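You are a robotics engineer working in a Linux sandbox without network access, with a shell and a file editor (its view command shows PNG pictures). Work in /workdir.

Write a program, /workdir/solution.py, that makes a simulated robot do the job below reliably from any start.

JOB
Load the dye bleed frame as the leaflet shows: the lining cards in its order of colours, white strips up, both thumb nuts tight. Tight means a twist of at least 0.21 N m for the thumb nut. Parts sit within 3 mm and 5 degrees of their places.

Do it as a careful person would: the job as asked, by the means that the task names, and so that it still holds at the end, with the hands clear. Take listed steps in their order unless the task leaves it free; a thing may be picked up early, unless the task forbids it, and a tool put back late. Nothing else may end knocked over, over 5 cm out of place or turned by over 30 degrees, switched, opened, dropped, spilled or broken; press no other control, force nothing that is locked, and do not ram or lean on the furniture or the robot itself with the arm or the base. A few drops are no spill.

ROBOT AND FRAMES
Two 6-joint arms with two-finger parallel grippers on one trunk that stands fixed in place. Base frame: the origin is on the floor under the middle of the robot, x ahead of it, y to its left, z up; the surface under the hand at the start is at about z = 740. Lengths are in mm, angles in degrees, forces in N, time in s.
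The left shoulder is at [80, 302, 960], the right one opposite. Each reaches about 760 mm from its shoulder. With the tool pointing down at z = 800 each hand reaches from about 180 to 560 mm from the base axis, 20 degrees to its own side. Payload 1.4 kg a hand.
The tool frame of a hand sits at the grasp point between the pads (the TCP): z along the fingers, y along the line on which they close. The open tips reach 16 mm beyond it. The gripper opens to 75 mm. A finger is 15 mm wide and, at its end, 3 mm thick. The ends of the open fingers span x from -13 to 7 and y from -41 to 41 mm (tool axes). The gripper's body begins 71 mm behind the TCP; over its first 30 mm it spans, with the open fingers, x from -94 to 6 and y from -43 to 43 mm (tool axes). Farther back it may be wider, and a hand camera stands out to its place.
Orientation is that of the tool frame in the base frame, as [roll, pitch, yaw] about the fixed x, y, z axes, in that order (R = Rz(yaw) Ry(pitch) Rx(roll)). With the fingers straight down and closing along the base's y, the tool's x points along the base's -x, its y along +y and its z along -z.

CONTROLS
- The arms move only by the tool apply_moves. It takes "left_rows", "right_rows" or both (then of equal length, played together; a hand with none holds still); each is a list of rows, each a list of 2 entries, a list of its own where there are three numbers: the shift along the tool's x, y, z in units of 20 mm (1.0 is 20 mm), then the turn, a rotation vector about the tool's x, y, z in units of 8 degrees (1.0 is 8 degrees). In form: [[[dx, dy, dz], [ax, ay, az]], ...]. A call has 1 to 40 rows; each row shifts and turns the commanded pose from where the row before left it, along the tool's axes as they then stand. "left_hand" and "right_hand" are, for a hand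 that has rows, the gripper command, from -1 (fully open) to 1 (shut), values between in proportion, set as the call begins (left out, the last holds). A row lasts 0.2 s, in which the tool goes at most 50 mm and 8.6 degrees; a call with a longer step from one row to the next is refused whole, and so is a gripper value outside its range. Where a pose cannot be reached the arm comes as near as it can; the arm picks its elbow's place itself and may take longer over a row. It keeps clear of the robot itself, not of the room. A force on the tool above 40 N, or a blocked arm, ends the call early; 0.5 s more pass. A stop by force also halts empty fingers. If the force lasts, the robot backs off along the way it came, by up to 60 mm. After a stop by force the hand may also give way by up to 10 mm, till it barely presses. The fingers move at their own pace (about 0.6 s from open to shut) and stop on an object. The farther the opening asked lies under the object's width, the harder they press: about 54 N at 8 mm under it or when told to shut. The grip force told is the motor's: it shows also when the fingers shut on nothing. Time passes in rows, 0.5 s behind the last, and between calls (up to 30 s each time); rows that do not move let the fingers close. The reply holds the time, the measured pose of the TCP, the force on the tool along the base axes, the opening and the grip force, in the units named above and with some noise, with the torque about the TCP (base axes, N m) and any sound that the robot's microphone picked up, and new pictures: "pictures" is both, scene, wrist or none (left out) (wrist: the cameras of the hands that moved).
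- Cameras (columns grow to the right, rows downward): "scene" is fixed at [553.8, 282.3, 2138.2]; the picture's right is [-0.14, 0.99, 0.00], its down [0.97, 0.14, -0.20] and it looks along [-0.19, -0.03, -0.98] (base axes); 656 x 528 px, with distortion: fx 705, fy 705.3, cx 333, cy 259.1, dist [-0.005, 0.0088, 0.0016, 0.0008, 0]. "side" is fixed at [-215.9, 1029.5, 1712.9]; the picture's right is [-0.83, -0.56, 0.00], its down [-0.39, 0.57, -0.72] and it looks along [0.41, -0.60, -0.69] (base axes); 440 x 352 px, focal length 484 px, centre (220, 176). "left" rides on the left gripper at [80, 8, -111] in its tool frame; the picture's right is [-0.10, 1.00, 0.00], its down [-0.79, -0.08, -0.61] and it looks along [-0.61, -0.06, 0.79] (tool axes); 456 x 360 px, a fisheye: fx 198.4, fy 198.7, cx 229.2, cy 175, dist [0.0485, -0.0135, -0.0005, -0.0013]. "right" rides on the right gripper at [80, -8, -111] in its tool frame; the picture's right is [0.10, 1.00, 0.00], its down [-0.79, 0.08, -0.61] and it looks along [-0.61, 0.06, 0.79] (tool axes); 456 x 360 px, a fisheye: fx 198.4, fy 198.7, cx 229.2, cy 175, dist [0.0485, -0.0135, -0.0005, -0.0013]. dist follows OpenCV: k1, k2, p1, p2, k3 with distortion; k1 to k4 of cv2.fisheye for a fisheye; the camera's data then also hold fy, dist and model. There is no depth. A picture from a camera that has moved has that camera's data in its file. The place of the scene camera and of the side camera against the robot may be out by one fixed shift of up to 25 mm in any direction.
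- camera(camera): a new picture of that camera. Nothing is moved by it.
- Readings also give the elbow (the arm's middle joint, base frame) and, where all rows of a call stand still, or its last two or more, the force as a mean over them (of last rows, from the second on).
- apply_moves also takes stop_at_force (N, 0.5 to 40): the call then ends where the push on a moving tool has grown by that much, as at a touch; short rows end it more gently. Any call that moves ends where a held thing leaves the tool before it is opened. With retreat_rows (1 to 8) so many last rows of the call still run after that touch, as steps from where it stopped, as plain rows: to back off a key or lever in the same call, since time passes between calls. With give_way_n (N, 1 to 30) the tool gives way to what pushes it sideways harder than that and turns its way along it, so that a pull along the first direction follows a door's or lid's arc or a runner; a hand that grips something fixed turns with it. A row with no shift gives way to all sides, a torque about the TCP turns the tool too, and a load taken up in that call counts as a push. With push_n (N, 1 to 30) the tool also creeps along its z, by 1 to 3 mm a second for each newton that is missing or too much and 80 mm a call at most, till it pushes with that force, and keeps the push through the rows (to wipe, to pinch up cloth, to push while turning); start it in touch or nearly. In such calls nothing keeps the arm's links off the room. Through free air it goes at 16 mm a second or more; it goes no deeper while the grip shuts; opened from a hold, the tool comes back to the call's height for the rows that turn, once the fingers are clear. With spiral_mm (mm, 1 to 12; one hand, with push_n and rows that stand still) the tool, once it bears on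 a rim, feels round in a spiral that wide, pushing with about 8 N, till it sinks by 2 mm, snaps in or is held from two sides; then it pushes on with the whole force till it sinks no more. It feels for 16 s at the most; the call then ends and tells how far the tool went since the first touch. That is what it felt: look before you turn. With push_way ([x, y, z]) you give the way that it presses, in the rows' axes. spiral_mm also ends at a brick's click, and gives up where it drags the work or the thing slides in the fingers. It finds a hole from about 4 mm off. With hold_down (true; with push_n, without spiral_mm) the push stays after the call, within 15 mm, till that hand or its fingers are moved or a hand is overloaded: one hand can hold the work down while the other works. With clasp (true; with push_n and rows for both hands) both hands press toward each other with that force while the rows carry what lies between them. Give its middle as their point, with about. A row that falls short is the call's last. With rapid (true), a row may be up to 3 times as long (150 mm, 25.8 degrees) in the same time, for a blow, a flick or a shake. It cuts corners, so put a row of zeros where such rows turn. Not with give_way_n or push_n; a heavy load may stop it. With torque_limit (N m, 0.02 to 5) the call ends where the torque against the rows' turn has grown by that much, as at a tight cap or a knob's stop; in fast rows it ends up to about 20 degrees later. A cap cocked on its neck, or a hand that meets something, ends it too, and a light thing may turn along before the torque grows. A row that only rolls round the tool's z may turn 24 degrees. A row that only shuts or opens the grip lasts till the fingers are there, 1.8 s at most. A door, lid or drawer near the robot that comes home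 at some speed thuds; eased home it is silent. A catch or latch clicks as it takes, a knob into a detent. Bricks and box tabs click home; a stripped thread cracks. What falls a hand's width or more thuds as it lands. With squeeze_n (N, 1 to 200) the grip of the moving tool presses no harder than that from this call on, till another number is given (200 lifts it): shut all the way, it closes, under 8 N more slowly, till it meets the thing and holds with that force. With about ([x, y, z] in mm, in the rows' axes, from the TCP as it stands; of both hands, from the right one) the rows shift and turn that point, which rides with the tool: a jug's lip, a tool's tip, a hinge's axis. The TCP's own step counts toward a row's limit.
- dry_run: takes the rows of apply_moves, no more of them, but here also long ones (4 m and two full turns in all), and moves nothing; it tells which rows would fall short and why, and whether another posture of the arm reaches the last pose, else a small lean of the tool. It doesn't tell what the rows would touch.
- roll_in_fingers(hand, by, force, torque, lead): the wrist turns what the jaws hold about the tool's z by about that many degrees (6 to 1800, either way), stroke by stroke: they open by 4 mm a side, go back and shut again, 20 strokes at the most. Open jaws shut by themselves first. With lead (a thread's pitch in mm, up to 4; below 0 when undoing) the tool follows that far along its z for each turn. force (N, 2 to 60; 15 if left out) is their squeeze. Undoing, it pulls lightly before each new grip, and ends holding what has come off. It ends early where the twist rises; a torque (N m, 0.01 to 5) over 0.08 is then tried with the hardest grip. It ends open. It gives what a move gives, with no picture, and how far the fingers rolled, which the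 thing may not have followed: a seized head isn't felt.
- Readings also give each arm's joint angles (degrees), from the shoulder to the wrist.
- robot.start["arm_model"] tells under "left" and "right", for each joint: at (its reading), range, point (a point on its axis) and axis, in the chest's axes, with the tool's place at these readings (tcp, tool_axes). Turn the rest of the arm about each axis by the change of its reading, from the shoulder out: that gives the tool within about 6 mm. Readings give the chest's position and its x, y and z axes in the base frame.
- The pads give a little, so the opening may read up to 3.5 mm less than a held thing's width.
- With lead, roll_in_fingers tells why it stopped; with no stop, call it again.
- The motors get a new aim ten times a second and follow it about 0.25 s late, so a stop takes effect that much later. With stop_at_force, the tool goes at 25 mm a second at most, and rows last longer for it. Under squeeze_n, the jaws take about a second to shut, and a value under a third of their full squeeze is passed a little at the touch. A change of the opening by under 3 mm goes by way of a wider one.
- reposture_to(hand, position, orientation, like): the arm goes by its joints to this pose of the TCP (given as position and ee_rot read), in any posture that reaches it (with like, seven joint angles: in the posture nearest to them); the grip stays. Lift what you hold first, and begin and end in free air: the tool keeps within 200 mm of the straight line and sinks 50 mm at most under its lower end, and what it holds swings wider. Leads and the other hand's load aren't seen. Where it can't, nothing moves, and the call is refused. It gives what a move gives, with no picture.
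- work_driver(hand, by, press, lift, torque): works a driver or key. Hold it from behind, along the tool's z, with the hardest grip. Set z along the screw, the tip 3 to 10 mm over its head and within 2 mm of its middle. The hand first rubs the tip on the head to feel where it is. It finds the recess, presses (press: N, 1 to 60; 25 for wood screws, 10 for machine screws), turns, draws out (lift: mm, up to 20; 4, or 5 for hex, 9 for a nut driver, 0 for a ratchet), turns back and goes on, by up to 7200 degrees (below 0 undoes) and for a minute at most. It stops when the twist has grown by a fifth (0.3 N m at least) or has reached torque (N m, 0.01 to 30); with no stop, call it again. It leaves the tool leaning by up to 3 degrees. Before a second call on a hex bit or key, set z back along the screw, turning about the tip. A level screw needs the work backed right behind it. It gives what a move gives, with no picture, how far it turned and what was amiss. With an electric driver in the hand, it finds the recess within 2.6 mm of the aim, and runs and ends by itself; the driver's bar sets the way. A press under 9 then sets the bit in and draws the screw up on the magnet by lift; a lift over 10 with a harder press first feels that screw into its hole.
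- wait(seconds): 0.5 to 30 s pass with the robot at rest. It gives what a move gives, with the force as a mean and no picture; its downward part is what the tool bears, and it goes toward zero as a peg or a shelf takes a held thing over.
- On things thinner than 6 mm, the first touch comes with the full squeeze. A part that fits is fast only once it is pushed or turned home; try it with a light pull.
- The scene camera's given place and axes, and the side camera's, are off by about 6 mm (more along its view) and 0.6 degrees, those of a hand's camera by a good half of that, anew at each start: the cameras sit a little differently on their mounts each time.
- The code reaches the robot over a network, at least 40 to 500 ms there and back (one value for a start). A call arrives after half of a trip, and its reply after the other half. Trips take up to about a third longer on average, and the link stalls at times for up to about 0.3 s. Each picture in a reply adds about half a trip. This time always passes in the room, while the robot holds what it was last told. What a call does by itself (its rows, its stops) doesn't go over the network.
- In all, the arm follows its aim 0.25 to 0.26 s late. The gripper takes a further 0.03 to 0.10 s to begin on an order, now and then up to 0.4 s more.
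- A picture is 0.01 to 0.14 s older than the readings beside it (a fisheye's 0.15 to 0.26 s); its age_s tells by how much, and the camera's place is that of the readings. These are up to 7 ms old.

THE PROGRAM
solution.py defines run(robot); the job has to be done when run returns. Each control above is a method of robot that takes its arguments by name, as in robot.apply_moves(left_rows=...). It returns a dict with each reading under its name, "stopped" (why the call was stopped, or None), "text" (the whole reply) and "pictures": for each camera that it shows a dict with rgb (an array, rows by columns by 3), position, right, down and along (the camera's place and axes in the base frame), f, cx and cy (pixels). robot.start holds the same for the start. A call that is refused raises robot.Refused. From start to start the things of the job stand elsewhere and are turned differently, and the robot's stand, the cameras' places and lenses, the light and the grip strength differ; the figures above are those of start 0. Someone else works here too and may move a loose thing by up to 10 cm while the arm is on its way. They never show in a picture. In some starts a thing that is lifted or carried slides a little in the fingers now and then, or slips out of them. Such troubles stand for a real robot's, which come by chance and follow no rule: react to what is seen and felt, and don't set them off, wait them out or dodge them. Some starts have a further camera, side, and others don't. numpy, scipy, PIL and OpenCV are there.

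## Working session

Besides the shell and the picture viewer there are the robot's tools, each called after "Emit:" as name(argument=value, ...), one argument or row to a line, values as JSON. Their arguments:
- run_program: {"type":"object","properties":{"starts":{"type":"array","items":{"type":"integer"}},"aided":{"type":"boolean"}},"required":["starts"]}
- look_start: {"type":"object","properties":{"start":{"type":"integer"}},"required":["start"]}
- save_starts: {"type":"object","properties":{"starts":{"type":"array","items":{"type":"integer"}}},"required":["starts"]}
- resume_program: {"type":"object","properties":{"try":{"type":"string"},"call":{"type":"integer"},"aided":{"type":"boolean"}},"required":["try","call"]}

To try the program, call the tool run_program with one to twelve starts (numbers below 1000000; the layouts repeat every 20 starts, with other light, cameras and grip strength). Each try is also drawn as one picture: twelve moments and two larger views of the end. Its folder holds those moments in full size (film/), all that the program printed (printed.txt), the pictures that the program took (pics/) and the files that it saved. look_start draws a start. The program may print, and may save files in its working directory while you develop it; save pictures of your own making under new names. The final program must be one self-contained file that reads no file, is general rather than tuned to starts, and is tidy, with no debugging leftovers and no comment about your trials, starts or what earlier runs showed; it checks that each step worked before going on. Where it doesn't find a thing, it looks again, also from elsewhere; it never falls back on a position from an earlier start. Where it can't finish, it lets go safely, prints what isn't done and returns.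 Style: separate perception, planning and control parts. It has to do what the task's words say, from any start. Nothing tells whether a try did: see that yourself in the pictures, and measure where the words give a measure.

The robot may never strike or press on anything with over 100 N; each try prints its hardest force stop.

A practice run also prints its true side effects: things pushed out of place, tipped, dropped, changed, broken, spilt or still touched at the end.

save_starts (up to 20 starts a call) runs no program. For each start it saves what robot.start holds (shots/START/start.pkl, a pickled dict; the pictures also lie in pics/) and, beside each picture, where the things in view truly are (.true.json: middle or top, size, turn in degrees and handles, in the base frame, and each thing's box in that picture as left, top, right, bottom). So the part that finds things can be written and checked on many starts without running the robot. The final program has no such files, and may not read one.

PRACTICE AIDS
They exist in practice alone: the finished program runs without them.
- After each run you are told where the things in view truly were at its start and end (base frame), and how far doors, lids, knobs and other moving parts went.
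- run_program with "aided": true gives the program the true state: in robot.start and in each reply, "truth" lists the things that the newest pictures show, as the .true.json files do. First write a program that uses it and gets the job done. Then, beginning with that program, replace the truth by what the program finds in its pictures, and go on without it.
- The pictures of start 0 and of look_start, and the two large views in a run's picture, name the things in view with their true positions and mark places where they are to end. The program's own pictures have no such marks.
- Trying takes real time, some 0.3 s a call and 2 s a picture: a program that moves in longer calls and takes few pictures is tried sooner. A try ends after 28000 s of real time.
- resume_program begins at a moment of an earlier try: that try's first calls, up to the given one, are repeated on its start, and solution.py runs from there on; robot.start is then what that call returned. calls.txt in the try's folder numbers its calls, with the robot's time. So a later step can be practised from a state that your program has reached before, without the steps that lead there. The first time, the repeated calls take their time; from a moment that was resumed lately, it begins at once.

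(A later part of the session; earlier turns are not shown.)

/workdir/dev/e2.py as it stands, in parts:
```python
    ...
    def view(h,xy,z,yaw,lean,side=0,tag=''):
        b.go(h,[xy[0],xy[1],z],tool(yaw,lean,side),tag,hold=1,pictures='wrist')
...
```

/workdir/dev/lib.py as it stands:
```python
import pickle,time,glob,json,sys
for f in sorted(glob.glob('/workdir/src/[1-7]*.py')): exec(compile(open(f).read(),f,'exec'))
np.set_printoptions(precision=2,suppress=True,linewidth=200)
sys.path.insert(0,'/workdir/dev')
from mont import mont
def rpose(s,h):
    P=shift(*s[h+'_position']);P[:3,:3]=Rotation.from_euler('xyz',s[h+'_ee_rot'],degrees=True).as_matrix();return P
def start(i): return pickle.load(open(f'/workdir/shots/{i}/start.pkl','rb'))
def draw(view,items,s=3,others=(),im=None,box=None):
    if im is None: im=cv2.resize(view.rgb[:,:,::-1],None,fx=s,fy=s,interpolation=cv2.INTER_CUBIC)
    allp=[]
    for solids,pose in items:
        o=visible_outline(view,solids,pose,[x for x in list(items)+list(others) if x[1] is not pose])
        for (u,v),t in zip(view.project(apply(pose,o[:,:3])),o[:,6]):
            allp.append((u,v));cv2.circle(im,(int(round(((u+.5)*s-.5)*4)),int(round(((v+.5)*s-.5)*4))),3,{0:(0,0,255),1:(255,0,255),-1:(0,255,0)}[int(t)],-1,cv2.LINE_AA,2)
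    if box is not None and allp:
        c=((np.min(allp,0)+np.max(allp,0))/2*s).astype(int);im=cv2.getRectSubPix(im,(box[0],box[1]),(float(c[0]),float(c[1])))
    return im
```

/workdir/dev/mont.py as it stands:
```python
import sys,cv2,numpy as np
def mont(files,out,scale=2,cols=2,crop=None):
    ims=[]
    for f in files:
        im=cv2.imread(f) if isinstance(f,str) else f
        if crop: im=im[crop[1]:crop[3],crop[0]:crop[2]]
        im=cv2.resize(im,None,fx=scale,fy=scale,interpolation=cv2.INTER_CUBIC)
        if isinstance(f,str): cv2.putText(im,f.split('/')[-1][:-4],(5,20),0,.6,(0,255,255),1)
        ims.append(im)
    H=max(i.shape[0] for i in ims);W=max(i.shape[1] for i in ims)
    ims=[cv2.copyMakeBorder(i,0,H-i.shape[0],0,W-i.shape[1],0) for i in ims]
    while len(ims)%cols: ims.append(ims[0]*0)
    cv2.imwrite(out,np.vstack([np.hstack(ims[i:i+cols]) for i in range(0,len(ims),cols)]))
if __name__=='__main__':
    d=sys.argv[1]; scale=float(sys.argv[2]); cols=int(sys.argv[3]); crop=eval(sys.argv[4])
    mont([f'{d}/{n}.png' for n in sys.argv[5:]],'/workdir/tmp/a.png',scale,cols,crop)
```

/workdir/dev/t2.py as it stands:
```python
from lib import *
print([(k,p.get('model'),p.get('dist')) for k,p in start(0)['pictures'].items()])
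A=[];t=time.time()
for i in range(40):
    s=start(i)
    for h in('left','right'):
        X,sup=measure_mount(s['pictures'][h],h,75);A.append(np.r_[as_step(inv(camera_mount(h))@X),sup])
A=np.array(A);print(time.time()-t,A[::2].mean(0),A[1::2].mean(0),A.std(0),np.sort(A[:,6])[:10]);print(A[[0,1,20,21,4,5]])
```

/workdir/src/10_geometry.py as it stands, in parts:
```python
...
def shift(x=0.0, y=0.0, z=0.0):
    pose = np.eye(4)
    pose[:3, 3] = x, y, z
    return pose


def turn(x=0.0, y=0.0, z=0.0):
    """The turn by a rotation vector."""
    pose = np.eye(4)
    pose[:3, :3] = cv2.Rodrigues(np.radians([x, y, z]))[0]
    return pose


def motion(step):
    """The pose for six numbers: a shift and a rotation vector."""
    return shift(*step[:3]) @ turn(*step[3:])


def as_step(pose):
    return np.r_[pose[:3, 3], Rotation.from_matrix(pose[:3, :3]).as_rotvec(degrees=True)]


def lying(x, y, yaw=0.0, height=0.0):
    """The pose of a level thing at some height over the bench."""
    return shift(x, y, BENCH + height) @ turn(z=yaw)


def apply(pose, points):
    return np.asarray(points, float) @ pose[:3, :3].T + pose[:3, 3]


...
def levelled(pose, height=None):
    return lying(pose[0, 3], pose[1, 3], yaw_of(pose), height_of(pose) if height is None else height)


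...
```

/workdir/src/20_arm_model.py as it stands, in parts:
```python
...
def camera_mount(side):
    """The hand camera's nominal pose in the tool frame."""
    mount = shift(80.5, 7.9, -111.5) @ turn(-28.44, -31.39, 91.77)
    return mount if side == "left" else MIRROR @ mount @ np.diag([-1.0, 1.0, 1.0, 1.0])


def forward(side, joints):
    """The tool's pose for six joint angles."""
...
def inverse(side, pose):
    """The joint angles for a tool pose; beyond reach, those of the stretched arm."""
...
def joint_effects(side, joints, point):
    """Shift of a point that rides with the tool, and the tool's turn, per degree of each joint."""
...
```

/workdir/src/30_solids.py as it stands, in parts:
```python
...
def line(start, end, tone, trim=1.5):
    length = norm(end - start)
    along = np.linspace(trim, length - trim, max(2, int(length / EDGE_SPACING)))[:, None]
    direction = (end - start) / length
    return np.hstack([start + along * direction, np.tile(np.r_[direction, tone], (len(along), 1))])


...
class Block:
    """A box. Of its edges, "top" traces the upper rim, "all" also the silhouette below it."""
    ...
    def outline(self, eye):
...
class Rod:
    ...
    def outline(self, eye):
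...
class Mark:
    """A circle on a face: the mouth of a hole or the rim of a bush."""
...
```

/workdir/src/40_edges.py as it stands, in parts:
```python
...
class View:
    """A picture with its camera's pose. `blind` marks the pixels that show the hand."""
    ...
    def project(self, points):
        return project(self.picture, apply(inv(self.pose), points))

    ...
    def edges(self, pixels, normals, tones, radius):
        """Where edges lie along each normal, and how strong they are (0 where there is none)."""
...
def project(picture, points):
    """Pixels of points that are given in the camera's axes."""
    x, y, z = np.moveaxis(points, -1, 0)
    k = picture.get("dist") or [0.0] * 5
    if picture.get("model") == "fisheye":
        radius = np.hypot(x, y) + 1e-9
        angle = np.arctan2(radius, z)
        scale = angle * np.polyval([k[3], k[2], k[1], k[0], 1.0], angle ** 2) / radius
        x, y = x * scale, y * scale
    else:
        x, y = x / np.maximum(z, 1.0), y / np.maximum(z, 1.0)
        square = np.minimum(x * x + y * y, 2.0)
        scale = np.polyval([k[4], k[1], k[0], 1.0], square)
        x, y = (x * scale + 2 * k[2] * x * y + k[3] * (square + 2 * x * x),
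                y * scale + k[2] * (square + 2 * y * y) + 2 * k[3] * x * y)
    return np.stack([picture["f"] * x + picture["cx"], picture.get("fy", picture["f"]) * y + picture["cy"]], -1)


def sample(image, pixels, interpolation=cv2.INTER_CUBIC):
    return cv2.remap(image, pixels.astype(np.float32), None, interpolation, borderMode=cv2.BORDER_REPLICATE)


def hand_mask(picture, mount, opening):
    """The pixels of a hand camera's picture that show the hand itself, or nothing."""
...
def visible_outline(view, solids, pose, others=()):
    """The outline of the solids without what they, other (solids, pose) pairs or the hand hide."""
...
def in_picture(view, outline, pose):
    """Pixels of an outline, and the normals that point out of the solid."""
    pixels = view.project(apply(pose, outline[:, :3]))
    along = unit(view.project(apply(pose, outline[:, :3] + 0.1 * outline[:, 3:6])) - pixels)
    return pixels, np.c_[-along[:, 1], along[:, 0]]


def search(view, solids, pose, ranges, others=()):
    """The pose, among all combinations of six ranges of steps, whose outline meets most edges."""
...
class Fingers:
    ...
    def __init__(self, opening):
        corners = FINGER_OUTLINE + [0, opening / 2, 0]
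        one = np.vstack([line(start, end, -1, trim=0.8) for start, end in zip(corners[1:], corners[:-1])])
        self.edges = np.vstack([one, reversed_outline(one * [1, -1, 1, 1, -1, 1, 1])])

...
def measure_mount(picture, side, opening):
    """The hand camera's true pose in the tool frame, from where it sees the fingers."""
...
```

```bash
cd /workdir/dev; sed -i 's/k = picture.get("dist") or \[0.0\] \* 5/k = picture.get("dist", np.zeros(5))/' ../src/40_edges.py; python3 t2.py; python3 - <<'E'
from lib import *
print(set((k,p.get('model'),len(p.get('dist',[])),p['rgb'].shape) for i in range(40) for k,p in start(i)['pictures'].items()))
E
```

```text
[('scene', 'radial', array([-0.01,  0.01,  0.  ,  0.  ,  0.  ])), ('right', 'fisheye', array([ 0.05, -0.01, -0.  , -0.  ])), ('left', 'fisheye', array([ 0.05, -0.01, -0.  , -0.  ])), ('side', None, None)]
4.167126417160034 [-1.23 -0.66 -1.28 -0.    0.    0.02  0.13] [ 0.72 -2.49 -1.35 -0.    0.01 -0.01  0.12] [6.53 5.31 5.65 0.03 0.02 0.07 0.03] [0.02 0.05 0.07 0.07 0.07 0.07 0.07 0.08 0.08 0.08]
[[-8.44 -3.9  -6.81 -0.02 -0.02  0.02  0.19]
 [ 2.47 -7.44 -6.46 -0.02  0.01 -0.04  0.1 ]
 [-9.08 -4.57 -6.77 -0.01 -0.04 -0.    0.15]
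 [-0.29 -7.94 -7.26 -0.02  0.02 -0.01  0.14]
 [-7.99  5.62 -1.51  0.03 -0.01  0.01  0.08]
 [10.53 -3.96 -5.49  0.   -0.01 -0.12  0.12]]
{('left', 'fisheye', 4, (360, 456, 3)), ('side', None, 0, (352, 440, 3)), ('scene', 'radial', 5, (528, 656, 3)), ('right', 'fisheye', 4, (360, 456, 3))}
```

```bash
cd /workdir/dev; sed -i 's/zip(corners\[1:\], corners\[:-1\])/zip(corners[:-1], corners[1:])/' ../src/40_edges.py; python3 t2.py
```

```text
[('scene', 'radial', array([-0.01,  0.01,  0.  ,  0.  ,  0.  ])), ('right', 'fisheye', array([ 0.05, -0.01, -0.  , -0.  ])), ('left', 'fisheye', array([ 0.05, -0.01, -0.  , -0.  ])), ('side', None, None)]
3.7925703525543213 [-0.83  0.07 -0.43 -0.02  0.22  0.11  0.96] [ 0.93  0.13  0.49 -0.06 -0.02  0.03  0.94] [1.94 2.28 4.31 0.13 0.16 0.17 0.04] [0.85 0.86 0.87 0.87 0.88 0.89 0.9  0.9  0.9  0.9 ]
[[ 0.86 -1.17  2.63 -0.1   0.29 -0.07  0.98]
 [ 1.49  2.85 -5.56  0.   -0.01 -0.01  0.89]
 [ 1.82 -2.08  2.34 -0.    0.14 -0.    0.92]
 [-0.31 -0.8  -2.04  0.06 -0.06  0.08  0.97]
 [-0.4  -3.14 -2.83  0.22  0.36  0.43  0.94]
 [ 0.87  1.26 -1.41 -0.14  0.03 -0.1   0.93]]
```

```bash
cd /workdir/src
cat > 45_calibration.py <<'E'
# ======================================================================================
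# Perception: the arm's own errors, from things of known shape that lie still on the bench.
# ======================================================================================

JOINT_PLAY = np.array([0.2, 0.1, 0.1, 0.15, 0.25, 0.15])


class Calibration:
    """By how much an arm's joint readings are off, and where its camera truly sits."""

    def __init__(self, side):
        self.side = side
        self.offsets = np.zeros(6)
        self.mount = self.finger_mount = camera_mount(side)
        self.sightings = []

    def tool(self, joints):
        return forward(self.side, joints + self.offsets)

    def joints(self, pose):
        return inverse(self.side, pose) - self.offsets

    def add(self, name, joints, view, found):
        """Notes a fit of the named thing, weighted by its edges and by the play of the joints."""
        tool = self.tool(joints)
        effects = joint_effects(self.side, joints + self.offsets, found.pose[:3, 3])
        effects = np.kron(np.eye(2), found.pose[:3, :3].T) @ effects * JOINT_PLAY
        covariance = (inv(found.information + 1e-3 * np.eye(6)) + effects @ effects.T
                      + np.diag([0.3, 0.3, 0.4, 0.1, 0.1, 0.1]) ** 2)
        weight = np.linalg.cholesky(inv(covariance)).T
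        self.sightings.append((name, joints, inv(view.pose) @ found.pose, weight, tool))

    def solve(self):
        """Updates the errors; gives the named things' poses and the worst sighting's misfit."""
        first = {}
        for name, joints, seen, _, _ in self.sightings:
            first.setdefault(name, levelled(self.tool(joints) @ self.mount @ seen, 0.0))
        spread = np.r_[[1.5] * 6, 0.25, 0.25, 0.3, 0.15, 0.15, 0.15]

        def places(x):
            return {name: pose @ shift(*step[:2]) @ turn(z=step[2])
                    for (name, pose), step in zip(first.items(), x[12:].reshape(-1, 3))}

        def misfits(x):
            mount, poses = inv(motion(x[6:12]) @ inv(self.finger_mount)), places(x)
            mount = self.finger_mount @ shift(*x[6:9])
            mount = turn(*x[9:12]) @ mount
            return np.concatenate([
                weight @ as_step(inv(forward(self.side, joints + x[:6]) @ mount @ seen) @ poses[name])
                for name, joints, seen, weight, _ in self.sightings] + [x[:12] / spread])

        result = least_squares(misfits, np.r_[self.offsets, np.zeros(6 + 3 * len(first))],
                               loss="soft_l1", f_scale=2.0, max_nfev=25)
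        x = result.x
        self.offsets = x[:6]
        self.mount = turn(*x[9:12]) @ self.finger_mount @ shift(*x[6:9])
        return places(x), norm(result.fun[:-12].reshape(-1, 6), axis=1)


E
sed -i '/mount, poses = inv(motion/d; /mount = self.finger_mount @ shift(\*x\[6:9\])$/d; s/            mount = turn(\*x\[9:12\]) @ mount/            mount, poses = turn(*x[9:12]) @ self.finger_mount @ shift(*x[6:9]), places(x)/' 45_calibration.py
cat > /workdir/dev/t3.py <<'E'
from lib import *
def truth(L):
    out={}
    for e in L:
        for t in e['rep'].get('truth') or []: out[(t['name'],tuple(t['centre']))]=t
    D={}
    for k,t in sorted(out.items()): D.setdefault(k[0],[]).append(lying(*t['centre'][:2],t['yaw']))
    return D
def BASE(H=16,l=129.4,w=95.5,tr='top'): return [Block(l,w,0,H,traced=tr)]+[Mark(5.5,H,a*27,b*35) for a in(1,-1) for b in(1,-1)]+[Rod(4,H,86,a*43,0) for a in(1,-1)]
def frames(D):
    P=D['acrylic plate'];c=np.array([q[:2,3] for q in P]);R=P[0][:2,:2]
    O=P[0].copy();O[:2,3]=(c-np.array([[11,-20]])@R.T).mean(0)
    C=[D[c+' lining card'][0] for c in('red','yellow','green','purple')];c=np.array([q[:2,3] for q in C]);R=C[0][:2,:2]
    O2=C[0].copy();O2[:2,3]=(c-np.array([[0,-50]])@R.T).mean(0)
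    return dict(base=D['frame base'][0],plates=O,cards=O2)
MOD=dict(base=BASE(),plates=[Block(210,270,0,4)]+[Block(76,58,12,18,x,y,tone=1) for x,y in[(-55,-100),(55,-100),(-55,0),(55,0),(55,100)]],cards=[Block(210,270,0,4)]+[Block(75,57,12,15,x,y) for x,y in[(-55,-100),(55,-100),(-55,0),(55,0)]])
def mkview(c,rep):
    h=c.side;q=inverse(h,rpose(rep,h));p=rep['pictures'][h]
    return q,View(p,c.tool(q)@c.mount,hand_mask(p,c.mount,rep[h+'_grip_width']))
def calib(run,h,use=('base','plates','cards'),verbose=True):
    L=pickle.load(open(f'/workdir/runs/005_start{run}/log.pkl','rb'));F=frames(truth(L))
    c=Calibration(h);c.mount=c.finger_mount=measure_mount(start(run)['pictures'][h],h,75)[0];V=[]
    for e in L:
        k=e['tag'].split()[0]
        if k not in use or e['h']!=h or h not in e['rep']['pictures']: continue
        q,v=mkview(c,e['rep']);r=np.arange(-21,22,2.) if len(c.sightings)<3 else np.arange(-10,11,2.)
        P=search(v,MOD[k],F[k],[r,r,[-7,0,7],[0],[0],np.arange(-6,7,2)])
        f=fit(v,MOD[k],P,[20,20,10,4,4,10],radii=(5,4,3,2,1.25,1.25));c.add(k,q,v,f);pl,mis=c.solve();F.update(pl);V.append((k,e['rep']))
        if verbose: print(k,'sup %.2f'%f.support,f.count,c.offsets,'mis',mis.max().round(1))
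    if verbose: print(mis,as_step(inv(c.finger_mount)@c.mount),{k:as_step(inv(frames(truth(L))[k])@F[k])[[0,1,5]] for k in F})
    return c,F,V
if __name__=='__main__':
    for run in(0,10,2):
        t=time.time();o=calib(run,'left');print(time.time()-t);pickle.dump((o[0].__dict__,o[1]),open(f'/workdir/tmp/cal{run}.pkl','wb'))
    calib(0,'right')
E
cd /workdir/dev; python3 t3.py
```

```text
base sup 0.95 408 [-0.    0.24 -0.02 -0.43  2.16 -0.29] mis 0.2
base sup 0.95 367 [ 0.    0.28  0.02 -0.48  2.14 -0.95] mis 0.6
base sup 0.95 398 [ 0.    0.3  -0.03 -0.55  2.2  -0.85] mis 1.0
base sup 0.96 407 [-0.    0.34 -0.11 -0.58  2.23 -1.08] mis 2.4
base sup 1.00 414 [ 0.    0.25  0.03 -0.58  2.17 -1.22] mis 2.3
base sup 0.97 412 [ 0.    0.06  0.35 -0.66  2.24 -1.11] mis 2.3
base sup 0.99 380 [ 0.   -0.02  0.46 -0.75  2.17 -1.16] mis 2.4
base sup 0.94 379 [-0.   -0.05  0.5  -0.79  2.18 -1.17] mis 2.3
base sup 0.97 415 [ 0.   -0.17  0.71 -0.87  2.19 -1.24] mis 2.5
base sup 0.93 400 [ 0.   -0.17  0.71 -0.88  2.26 -1.21] mis 2.6
base sup 0.96 406 [-0.   -0.21  0.76 -0.88  2.3  -1.18] mis 2.7
base sup 1.00 424 [ 0.   -0.21  0.76 -0.87  2.35 -1.15] mis 2.7
base sup 1.00 427 [-0.   -0.34  0.95 -0.93  2.32 -1.15] mis 2.7
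base sup 0.99 386 [-0.   -0.39  1.03 -0.98  2.36 -1.19] mis 2.7
base sup 0.92 362 [ 0.   -0.57  1.33 -1.1   2.36 -1.22] mis 2.6
base sup 0.93 402 [ 0.   -0.59  1.36 -1.11  2.34 -1.23] mis 2.6
plates sup 0.99 930 [ 0.   -0.59  1.35 -1.09  2.33 -1.23] mis 2.6
plates sup 0.94 667 [-0.   -0.6   1.37 -1.09  2.32 -1.18] mis 2.8
plates sup 0.94 775 [-0.   -0.48  1.17 -1.    2.31 -1.19] mis 3.2
plates sup 0.95 843 [ 0.   -0.48  1.17 -1.    2.3  -1.17] mis 3.1
plates sup 0.87 630 [ 0.   -0.59  1.36 -1.07  2.28 -1.19] mis 3.0
plates sup 0.91 596 [-0.   -0.27  0.83 -0.85  2.25 -1.15] mis 3.2
plates sup 0.92 779 [ 0.   -0.3   0.87 -0.85  2.24 -1.18] mis 3.5
plates sup 0.94 578 [-0.   -0.26  0.8  -0.79  2.24 -1.18] mis 3.7
cards sup 0.81 704 [ 0.   -0.24  0.77 -0.78  2.27 -1.23] mis 4.3
cards sup 0.79 602 [ 0.   -0.38  0.99 -0.87  2.3  -1.24] mis 4.5
cards sup 0.79 442 [-0.   -0.41  1.03 -0.9   2.33 -1.28] mis 5.1
cards sup 0.75 602 [ 0.   -0.37  0.98 -0.89  2.35 -1.31] mis 5.2
[1.02 1.37 1.36 2.66 1.04 1.5  1.73 1.68 1.73 2.29 0.83 0.91 1.83 1.77 1.58 1.52 2.03 3.9  1.99 2.59 1.45 2.58 2.83 2.64 5.24 2.67 3.09 2.75] [ 0.44  0.06 -0.09  0.09 -0.18 -0.13] {'base': array([-3.4 ,  7.81, -0.05]), 'plates': array([-8.73, -0.85,  0.21]), 'cards': array([-6.19,  2.15,  0.15])}
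9.058199882507324
base sup 0.95 408 [ 0.    0.15  0.31  0.59  0.17 -0.04] mis 0.1
base sup 0.92 366 [ 0.    0.68 -0.4   0.95  0.16 -0.68] mis 1.5
base sup 0.95 400 [ 0.    0.79 -0.49  0.87  0.33 -0.58] mis 1.8
base sup 0.96 402 [ 0.    0.63 -0.27  0.84  0.19 -1.22] mis 2.0
base sup 1.00 419 [-0.    0.53 -0.12  0.73  0.19 -1.5 ] mis 2.2
base sup 0.94 400 [-0.    0.35  0.17  0.64  0.23 -1.59] mis 2.3
base sup 0.99 371 [-0.    0.25  0.31  0.53  0.24 -1.41] mis 2.3
base sup 0.97 382 [-0.    0.22  0.35  0.5   0.27 -1.39] mis 2.4
base sup 0.96 394 [-0.    0.14  0.48  0.44  0.27 -1.49] mis 2.3
base sup 0.89 384 [-0.    0.23  0.36  0.49  0.34 -1.61] mis 2.5
base sup 0.92 397 [ 0.    0.21  0.37  0.42  0.37 -1.59] mis 2.6
base sup 0.99 415 [-0.    0.18  0.41  0.4   0.4  -1.57] mis 2.6
base sup 0.97 416 [-0.    0.06  0.6   0.32  0.37 -1.6 ] mis 2.6
base sup 0.97 376 [ 0.    0.07  0.59  0.32  0.4  -1.63] mis 2.7
base sup 0.92 359 [ 0.   -0.21  1.04  0.13  0.41 -1.69] mis 2.9
base sup 0.92 392 [-0.   -0.21  1.04  0.13  0.4  -1.68] mis 2.9
plates sup 0.98 814 [-0.   -0.32  1.19  0.09  0.39 -1.68] mis 2.9
plates sup 0.98 631 [ 0.   -0.51  1.5  -0.01  0.4  -1.62] mis 2.9
plates sup 0.98 812 [-0.   -0.26  1.07  0.17  0.37 -1.59] mis 3.2
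plates sup 0.94 831 [-0.   -0.33  1.18  0.13  0.34 -1.59] mis 3.4
plates sup 0.87 536 [ 0.   -0.6   1.61 -0.03  0.31 -1.63] mis 3.4
plates sup 0.92 562 [-0.   -0.25  1.02  0.22  0.28 -1.56] mis 3.7
plates sup 0.96 746 [ 0.   -0.3   1.09  0.2   0.27 -1.59] mis 3.9
plates sup 0.95 680 [-0.   -0.19  0.9   0.26  0.26 -1.69] mis 4.3
cards sup 0.77 673 [ 0.   -0.2   0.91  0.26  0.29 -1.73] mis 4.3
cards sup 0.78 596 [ 0.   -0.3   1.07  0.2   0.31 -1.72] mis 4.3
cards sup 0.77 434 [ 0.   -0.31  1.09  0.19  0.33 -1.75] mis 4.3
cards sup 0.76 601 [-0.   -0.14  0.8   0.31  0.35 -1.83] mis 4.3
[2.44 2.71 2.39 1.53 1.35 1.57 1.21 1.69 1.56 1.82 1.88 0.84 1.61 1.4  2.   1.33 2.55 4.28 1.66 2.22 1.92 3.18 1.98 3.81 3.49 1.91 1.84 2.29] [ 0.39  0.17 -0.02  0.18 -0.13 -0.11] {'base': array([-5.04, -2.1 , -0.16]), 'plates': array([-0.91, -6.14,  0.06]), 'cards': array([-1.92, -4.59,  0.17])}
10.274940252304077
base sup 0.85 359 [-0.    0.21 -0.11 -0.67 -1.43  0.22] mis 0.2
base sup 0.82 317 [-0.    0.34 -0.15 -0.93 -1.42  2.04] mis 1.3
base sup 0.92 394 [-0.    0.37 -0.19 -1.   -1.6   2.04] mis 1.9
base sup 0.99 425 [-0.    0.33 -0.15 -1.06 -1.6   2.04] mis 1.9
base sup 1.00 418 [ 0.    0.27 -0.07 -1.1  -1.61  2.12] mis 1.9
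base sup 0.98 421 [-0.    0.2   0.02 -1.12 -1.62  2.08] mis 1.9
base sup 0.98 383 [ 0.    0.1   0.16 -1.22 -1.59  2.26] mis 1.9
base sup 0.93 400 [ 0.   -0.01  0.3  -1.25 -1.56  2.35] mis 2.3
base sup 0.86 347 [ 0.   -0.03  0.34 -1.24 -1.6   2.28] mis 2.4
base sup 0.86 355 [ 0.   -0.03  0.36 -1.25 -1.57  2.26] mis 2.4
base sup 0.88 367 [ 0.   -0.12  0.5  -1.25 -1.55  2.33] mis 2.5
base sup 0.92 382 [ 0.   -0.17  0.59 -1.3  -1.54  2.4 ] mis 2.4
base sup 0.89 382 [-0.   -0.31  0.81 -1.38 -1.54  2.43] mis 2.4
base sup 0.96 355 [ 0.   -0.31  0.81 -1.36 -1.53  2.47] mis 2.4
base sup 0.88 371 [ 0.   -0.41  0.97 -1.42 -1.54  2.47] mis 2.5
base sup 0.81 332 [ 0.   -0.41  0.98 -1.44 -1.53  2.47] mis 2.4
plates sup 0.98 846 [-0.   -0.33  0.82 -1.35 -1.54  2.46] mis 4.0
plates sup 0.97 636 [-0.   -0.55  1.17 -1.46 -1.54  2.5 ] mis 4.0
plates sup 0.96 807 [ 0.   -0.42  0.95 -1.36 -1.58  2.49] mis 3.7
plates sup 0.94 819 [ 0.   -0.52  1.09 -1.41 -1.61  2.47] mis 3.5
plates sup 0.92 639 [ 0.   -0.64  1.27 -1.48 -1.64  2.44] mis 3.5
plates sup 0.88 613 [-0.   -0.32  0.75 -1.27 -1.69  2.42] mis 3.3
plates sup 0.96 779 [ 0.   -0.36  0.79 -1.27 -1.7   2.39] mis 3.2
plates sup 0.88 666 [-0.   -0.33  0.74 -1.21 -1.68  2.41] mis 3.2
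cards sup 0.73 627 [-0.   -0.28  0.66 -1.19 -1.65  2.35] mis 4.4
cards sup 0.53 409 [-0.   -0.19  0.56 -1.13 -1.65  2.33] mis 7.4
cards sup 0.58 324 [ 0.    0.08  0.15 -0.98 -1.67  2.33] mis 9.2
cards sup 0.70 566 [ 0.   -0.11  0.48 -1.12 -1.64  2.4 ] mis 9.4
[2.31 1.88 1.25 1.25 0.98 0.91 1.44 2.76 1.69 1.73 1.07 1.81 1.37 1.04 2.2  2.07 3.19 2.65 2.65 2.88 2.56 3.45 2.68 3.11 5.53 8.02 9.43 4.6 ] [ 0.17  0.15 -0.33  0.11 -0.07 -0.08] {'base': array([-3.15, -6.59, -1.15]), 'plates': array([ 6.1 ,  2.87, -0.93]), 'cards': array([ 6.12, -4.21, -0.88])}
10.07174563407898
cards sup 0.55 333 [ 0.    0.99 -0.06 -1.51 -1.09 -0.12] mis 0.2
cards sup 0.80 580 [-0.    0.38  0.53  0.82 -2.89 -7.27] mis 15.2
cards sup 0.75 424 [ 0.    0.3   0.2   0.4  -2.25 -2.05] mis 18.2
cards sup 0.90 527 [ 0.   -1.27  3.02 -0.21 -1.34 -0.22] mis 22.3
cards sup 0.78 489 [-0.   -0.18  1.19  0.75 -1.24 -0.72] mis 23.9
cards sup 0.85 659 [ 0.   -0.14  1.06  0.81 -1.26 -0.7 ] mis 24.0
[24.02  0.99  2.87  2.61  3.43  1.21] [-0.26 -0.2  -0.02 -0.05  0.06  0.07] {'base': array([-0.,  0.,  0.]), 'plates': array([ 0.,  0., -0.]), 'cards': array([-7.4 , -9.16,  0.27])}
```

```bash
cd /workdir/dev; cat > t4.py <<'E'
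from t3 import *
d,F=pickle.load(open('/workdir/tmp/cal0.pkl','rb'));c=Calibration('left');c.__dict__=d
L=pickle.load(open('/workdir/runs/006_start0/log.pkl','rb'))
R={}
for e in L:
    k=e['tag'].split()[0]
    if k in('stud','nut','pins'): R.setdefault(k,[]).append(mkview(c,e['rep'])[1])
def dims(views,model,x0,poses,spread,names=''):
    "joint fit of shape parameters"
    x=np.array(x0,float);P=list(poses);E=list(poses)
    for it,rad in enumerate((3,2,1.5,1.25,1.25,1.25)):
        obs=[]
        for i,v in enumerate(views):
            S=model(x);P[i]=fit(v,S,P[i],spread,expected=E[i],radii=(rad,)).pose
            o=visible_outline(v,S,P[i]);uv,n=in_picture(v,o,P[i]);off,st=v.edges(uv,n,o[:,6],rad)
            k=(np.sqrt(st)*np.exp(-(off/rad)**2)).argmax(1);r=np.arange(len(k));ok=st[r,k]>0
            eye=apply(inv(P[i]),v.pose[:3,3]);cols=[]
            for j in range(len(x)):
                o2=np.vstack([s.outline(eye) for s in model(x+.02*np.eye(len(x))[j])])
                m=(norm(o[:,None,:6]-o2[None,:,:6],axis=2)).argmin(1)
                cols.append(((v.project(apply(P[i],o2[m,:3]))-uv)*n).sum(1)/.02)
            Jp=np.column_stack([((v.project(apply(P[i]@motion(s),o[:,:3]))-uv)*n).sum(1)/.01 for s in .01*np.eye(6)])
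            obs.append((np.column_stack(cols)[ok].clip(-5,5),Jp[ok],off[r,k][ok],as_step(inv(E[i])@P[i])))
        nx=len(x)
        f=lambda y:np.concatenate([np.r_[(A@y[:nx]+B@y[nx+6*i:nx+6*i+6]-o)/.3,(s+y[nx+6*i:nx+6*i+6])/spread] for i,(A,B,o,s) in enumerate(obs)]+[y[:nx]*.3])
        y=least_squares(f,np.zeros(nx+6*len(views)),loss='cauchy').x;x+=y[:nx]
        P=[p@motion(y[nx+6*i:nx+6*i+6]) for i,p in enumerate(P)]
    print(names,x);return x,P
if __name__=='__main__':
    ims=[];r=np.arange(-6,7,1.)
    def bm(x): return [Block(x[1],x[2],16-x[0],16,traced='all')]+[Mark(x[3],16,a*27,b*35) for a in(1,-1) for b in(1,-1)]+[Rod(x[4],16,x[5],a*43,0,traced=('sides','top'),chamfer=.01) for a in(1,-1)]
    V=R['stud']+R['nut'];P=[search(v,BASE(),F['base'],[r,r,[0],[0],[0],[-1,0,1]]) for v in V]
    x,P=dims(V,bm,[16,129.5,95.5,5.5,4,85],P,[5,5,1,.3,.3,2],'H l w hole stud top')
    ims+=[draw(v,[(bm(x),p)],4,box=(700,700)) for v,p in zip(V[:2],P)]
    def nm(x): return [Rod(x[0],x[1],x[2],traced=('sides','top','bottom'),tone=-1),Rod(x[3],0,x[1],traced=('bottom',),tone=-1),Mark(x[4],x[2],tone=1),Mark(x[5],x[2])]
    V=R['nut'];x=[14,6,18,10,6.5,4];r=np.arange(-25,26,1.)
    P=[search(v,nm(x),lying(446,140),[r,r,[0],[0],[0],[0]]) for v in V];print([p[:3,3] for p in P])
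    x,P=dims(V,nm,x,P,[.5,.5,.5,.3,.3,.01],'nut');print([p[:3,3] for p in P])
    ims+=[cv2.resize(draw(v,[(nm(x),p)],8,box=(500,500)),(700,700)) for v,p in zip(V,P)]
    mont(ims,'/workdir/tmp/a.png',1,2)
E
python3 t4.py
```

```text
H l w hole stud top [ 17.59 129.88  96.16   5.32   3.98  86.25]
[array([435., 148., 740.]), array([432., 153., 740.])]
nut [13.55  6.07 19.21 11.04  6.53  4.23]
[array([433.81, 147.76, 739.74]), array([431.66, 152.87, 738.87])]
```

View /workdir/tmp/a.png

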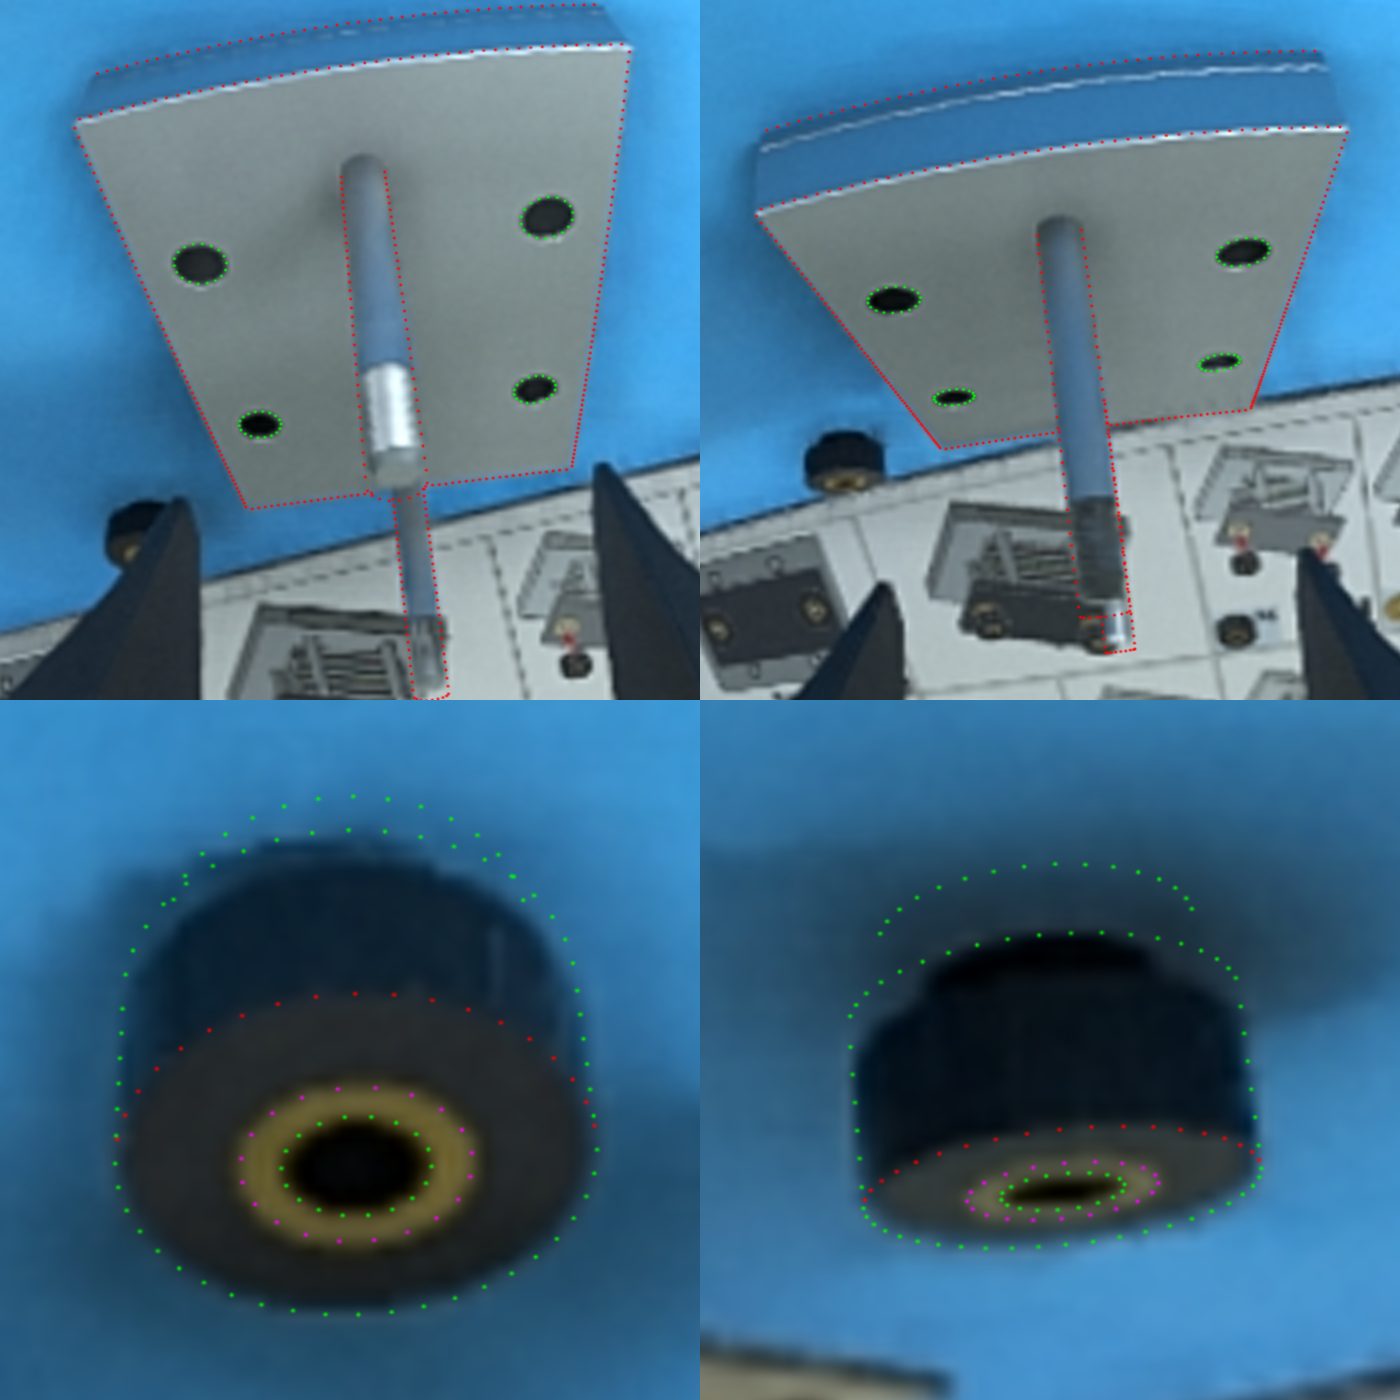

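```bash
cd /workdir/dev; sed -i 's/def BASE(H=16/def BASE(H=18/' t3.py; cat > t5.py <<'E'
from t4 import *
c,F,V0=calib(0,'left',('base','plates'),False);print(c.offsets)
R={}
for e in L:
    k=e['tag'].split()[0]
    if k in('stud','nut','pins'): R.setdefault(k,[]).append(mkview(c,e['rep'])[1])
def nm(x): return [Rod(x[0],x[1],x[2],traced=('sides','top','bottom'),tone=-1),Rod(x[3],0,x[1],traced=('bottom',),tone=-1),Mark(x[4],x[2],tone=1),Mark(x[5],x[2])]
V=R['nut'];x=[13,4,16,8.5,6.5,4];r=np.arange(-25,26,1.)
P=[search(v,nm(x),lying(446,140),[r,r,[0],[0],[0],[0]]) for v in V]
x,P=dims(V,nm,x,P,[2,2,.5,.3,.3,.01],'nut');print([p[:3,3] for p in P])
ims=[draw(v,[(nm(x),p)],6,box=(400,400)) for v,p in zip(V,P)]
def grid(v,M,z,xr,yr,s=4):
    X,Y=np.meshgrid(np.arange(xr[0],xr[1],1/s),np.arange(yr[0],yr[1],1/s))
    im=sample(v.rgb[:,:,::-1].copy(),v.project(apply(M,np.stack([X,Y,0*X+z],-1))))
    for x in range(xr[0],xr[1],10): cv2.line(im,((x-xr[0])*s,0),((x-xr[0])*s,2000),(0,255,255) if x%50==0 else (0,160,0),1)
    for y in range(yr[0],yr[1],10): cv2.line(im,(0,(y-yr[0])*s),(2000,(y-yr[0])*s),(0,255,255) if y%50==0 else (0,160,0),1)
    return im
def pm(x): return [Rod(5,x[0],64,xx,0,traced=('sides','top'),chamfer=1.5) for xx in(-66,-22,22,66)]+[Rod(x[1],12,15,xx,x[2],traced=('top',)) for xx in(-30,30)]+[Mark(x[3],15,xx,x[2],0) for xx in(-30,30)]
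V=R['pins'];x=[18,12,-46,4.5];r=np.arange(-15,16,1.)
P=[search(v,pm(x),lying(318,184,-94),[r,r,[0],[0],[0],[-2,0,2]]) for v in V]
x,P=dims(V,pm,x,P,[5,5,1,.3,.3,2],'pins')
im=np.hstack([grid(V[2],P[2],4,(-120,120),(-80,40)),np.hstack(ims[:2])[:480].repeat(1,0) if 0 else cv2.copyMakeBorder(np.hstack(ims),0,80,0,0,0)])
mont([im,np.hstack([draw(V[0],[(pm(x),P[0])],3,box=(1000,600)),draw(V[2],[(pm(x),P[2])],3,box=(760,600))])],'/workdir/tmp/a.png',1,1)
E
python3 t5.py
```

```text
[ 0.    0.01  0.04 -0.3   2.23 -1.17]
nut [14.16  5.22 16.31  8.75  6.83  4.43]
[array([440.54, 145.7 , 739.72]), array([440.6 , 147.44, 740.36])]
pins [ 17.93  12.   -46.57   4.46]
```

View /workdir/tmp/a.png

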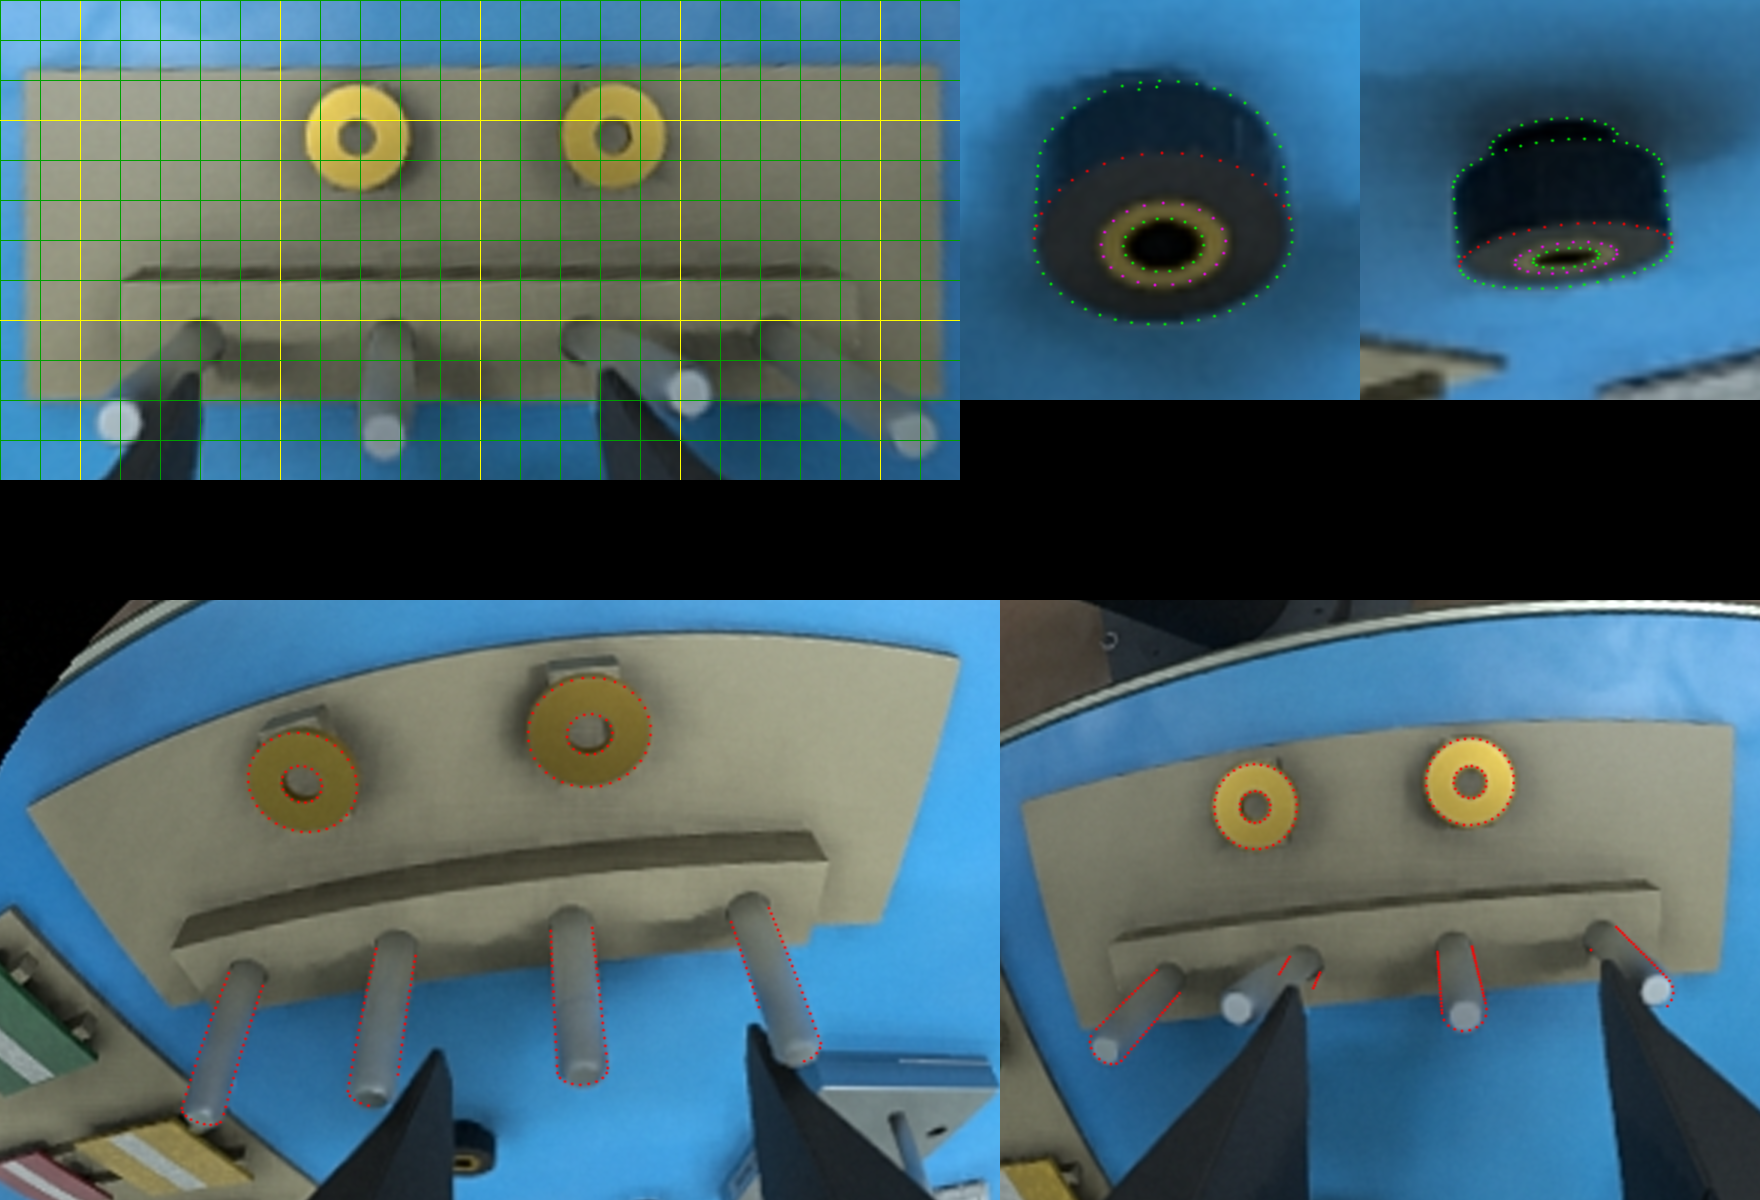

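```bash
cd /workdir/dev; cat > t6.py <<'E'
from t4 import *
def grid(v,M,z,xr,yr,s=4):
    X,Y=np.meshgrid(np.arange(xr[0],xr[1],1/s),np.arange(yr[0],yr[1],1/s))
    im=sample(v.rgb[:,:,::-1].copy(),v.project(apply(M,np.stack([X,Y,0*X+z],-1))))
    for x in range(xr[0],xr[1],10): cv2.line(im,((x-xr[0])*s,0),((x-xr[0])*s,2000),(0,255,255) if x%50==0 else (0,160,0),1) if x%50==0 else 0
    for y in range(yr[0],yr[1],10): cv2.line(im,(0,(y-yr[0])*s),(2000,(y-yr[0])*s),(0,255,255) if y%50==0 else (0,160,0),1) if y%50==0 else 0
    return im
def cm(x): return ([Block(210,270,0,4)]+[Block(75,57,12,15,a,b) for a,b in[(-55,-100),(55,-100),(-55,0),(55,0)]]+[Block(18,57,15,15.01,a,b,tone=1) for a,b in[(-55,-100),(55,-100),(-55,0),(55,0)]]
  +[Block(x[0],x[1],12,x[2],x[3],x[4],traced='all',tone=-1)]+[Mark(x[5],x[2],x[3]+s*43,x[4],0) for s in(1,-1)]+[Block(x[6],x[7],4,12,0,b+s*x[8]) for b in(-100,0,100) for s in(1,-1)])
x=[115,58,20,0,100,4.5,190,6,16]
MOD['cards']=cm(x)[:9]
for run in(0,10,2):
    c,F,V0=calib(run,'right',('cards',),False);print(c.offsets)
    V=[mkview(c,r)[1] for k,r in V0];r=np.arange(-8,9,1.)
    P=[search(v,cm(x),F['cards'],[r,r,[0],[0],[0],[-1,0,1]]) for v in V]
    x,P=dims(V,cm,x,P,[5,5,1,.3,.3,2],'cards')
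    if run==0: mont([grid(V[i],P[i],12,(-120,120),(-150,150),3) for i in(1,3)]+[draw(V[i],[(cm(x),P[i])],3,box=(720,900)) for i in(3,5)],'/workdir/tmp/a.png',1,2)
E
python3 t6.py
```

```text
[ 0.   -0.05  0.92  1.02 -1.19 -0.71]
cards [115.53  55.69  20.49   0.04  99.99   4.45 188.49   5.27  15.99]
[ 0.    0.03  0.13 -3.11  0.48  2.12]
cards [116.5   56.37  19.98  -0.01 100.35   4.73 189.16   5.29  16.02]
[ 0.   -0.18  0.7  -0.37  0.79  1.2 ]
cards [116.26  56.52  19.75  -0.14 100.5    4.72 188.9    5.31  16.  ]
```

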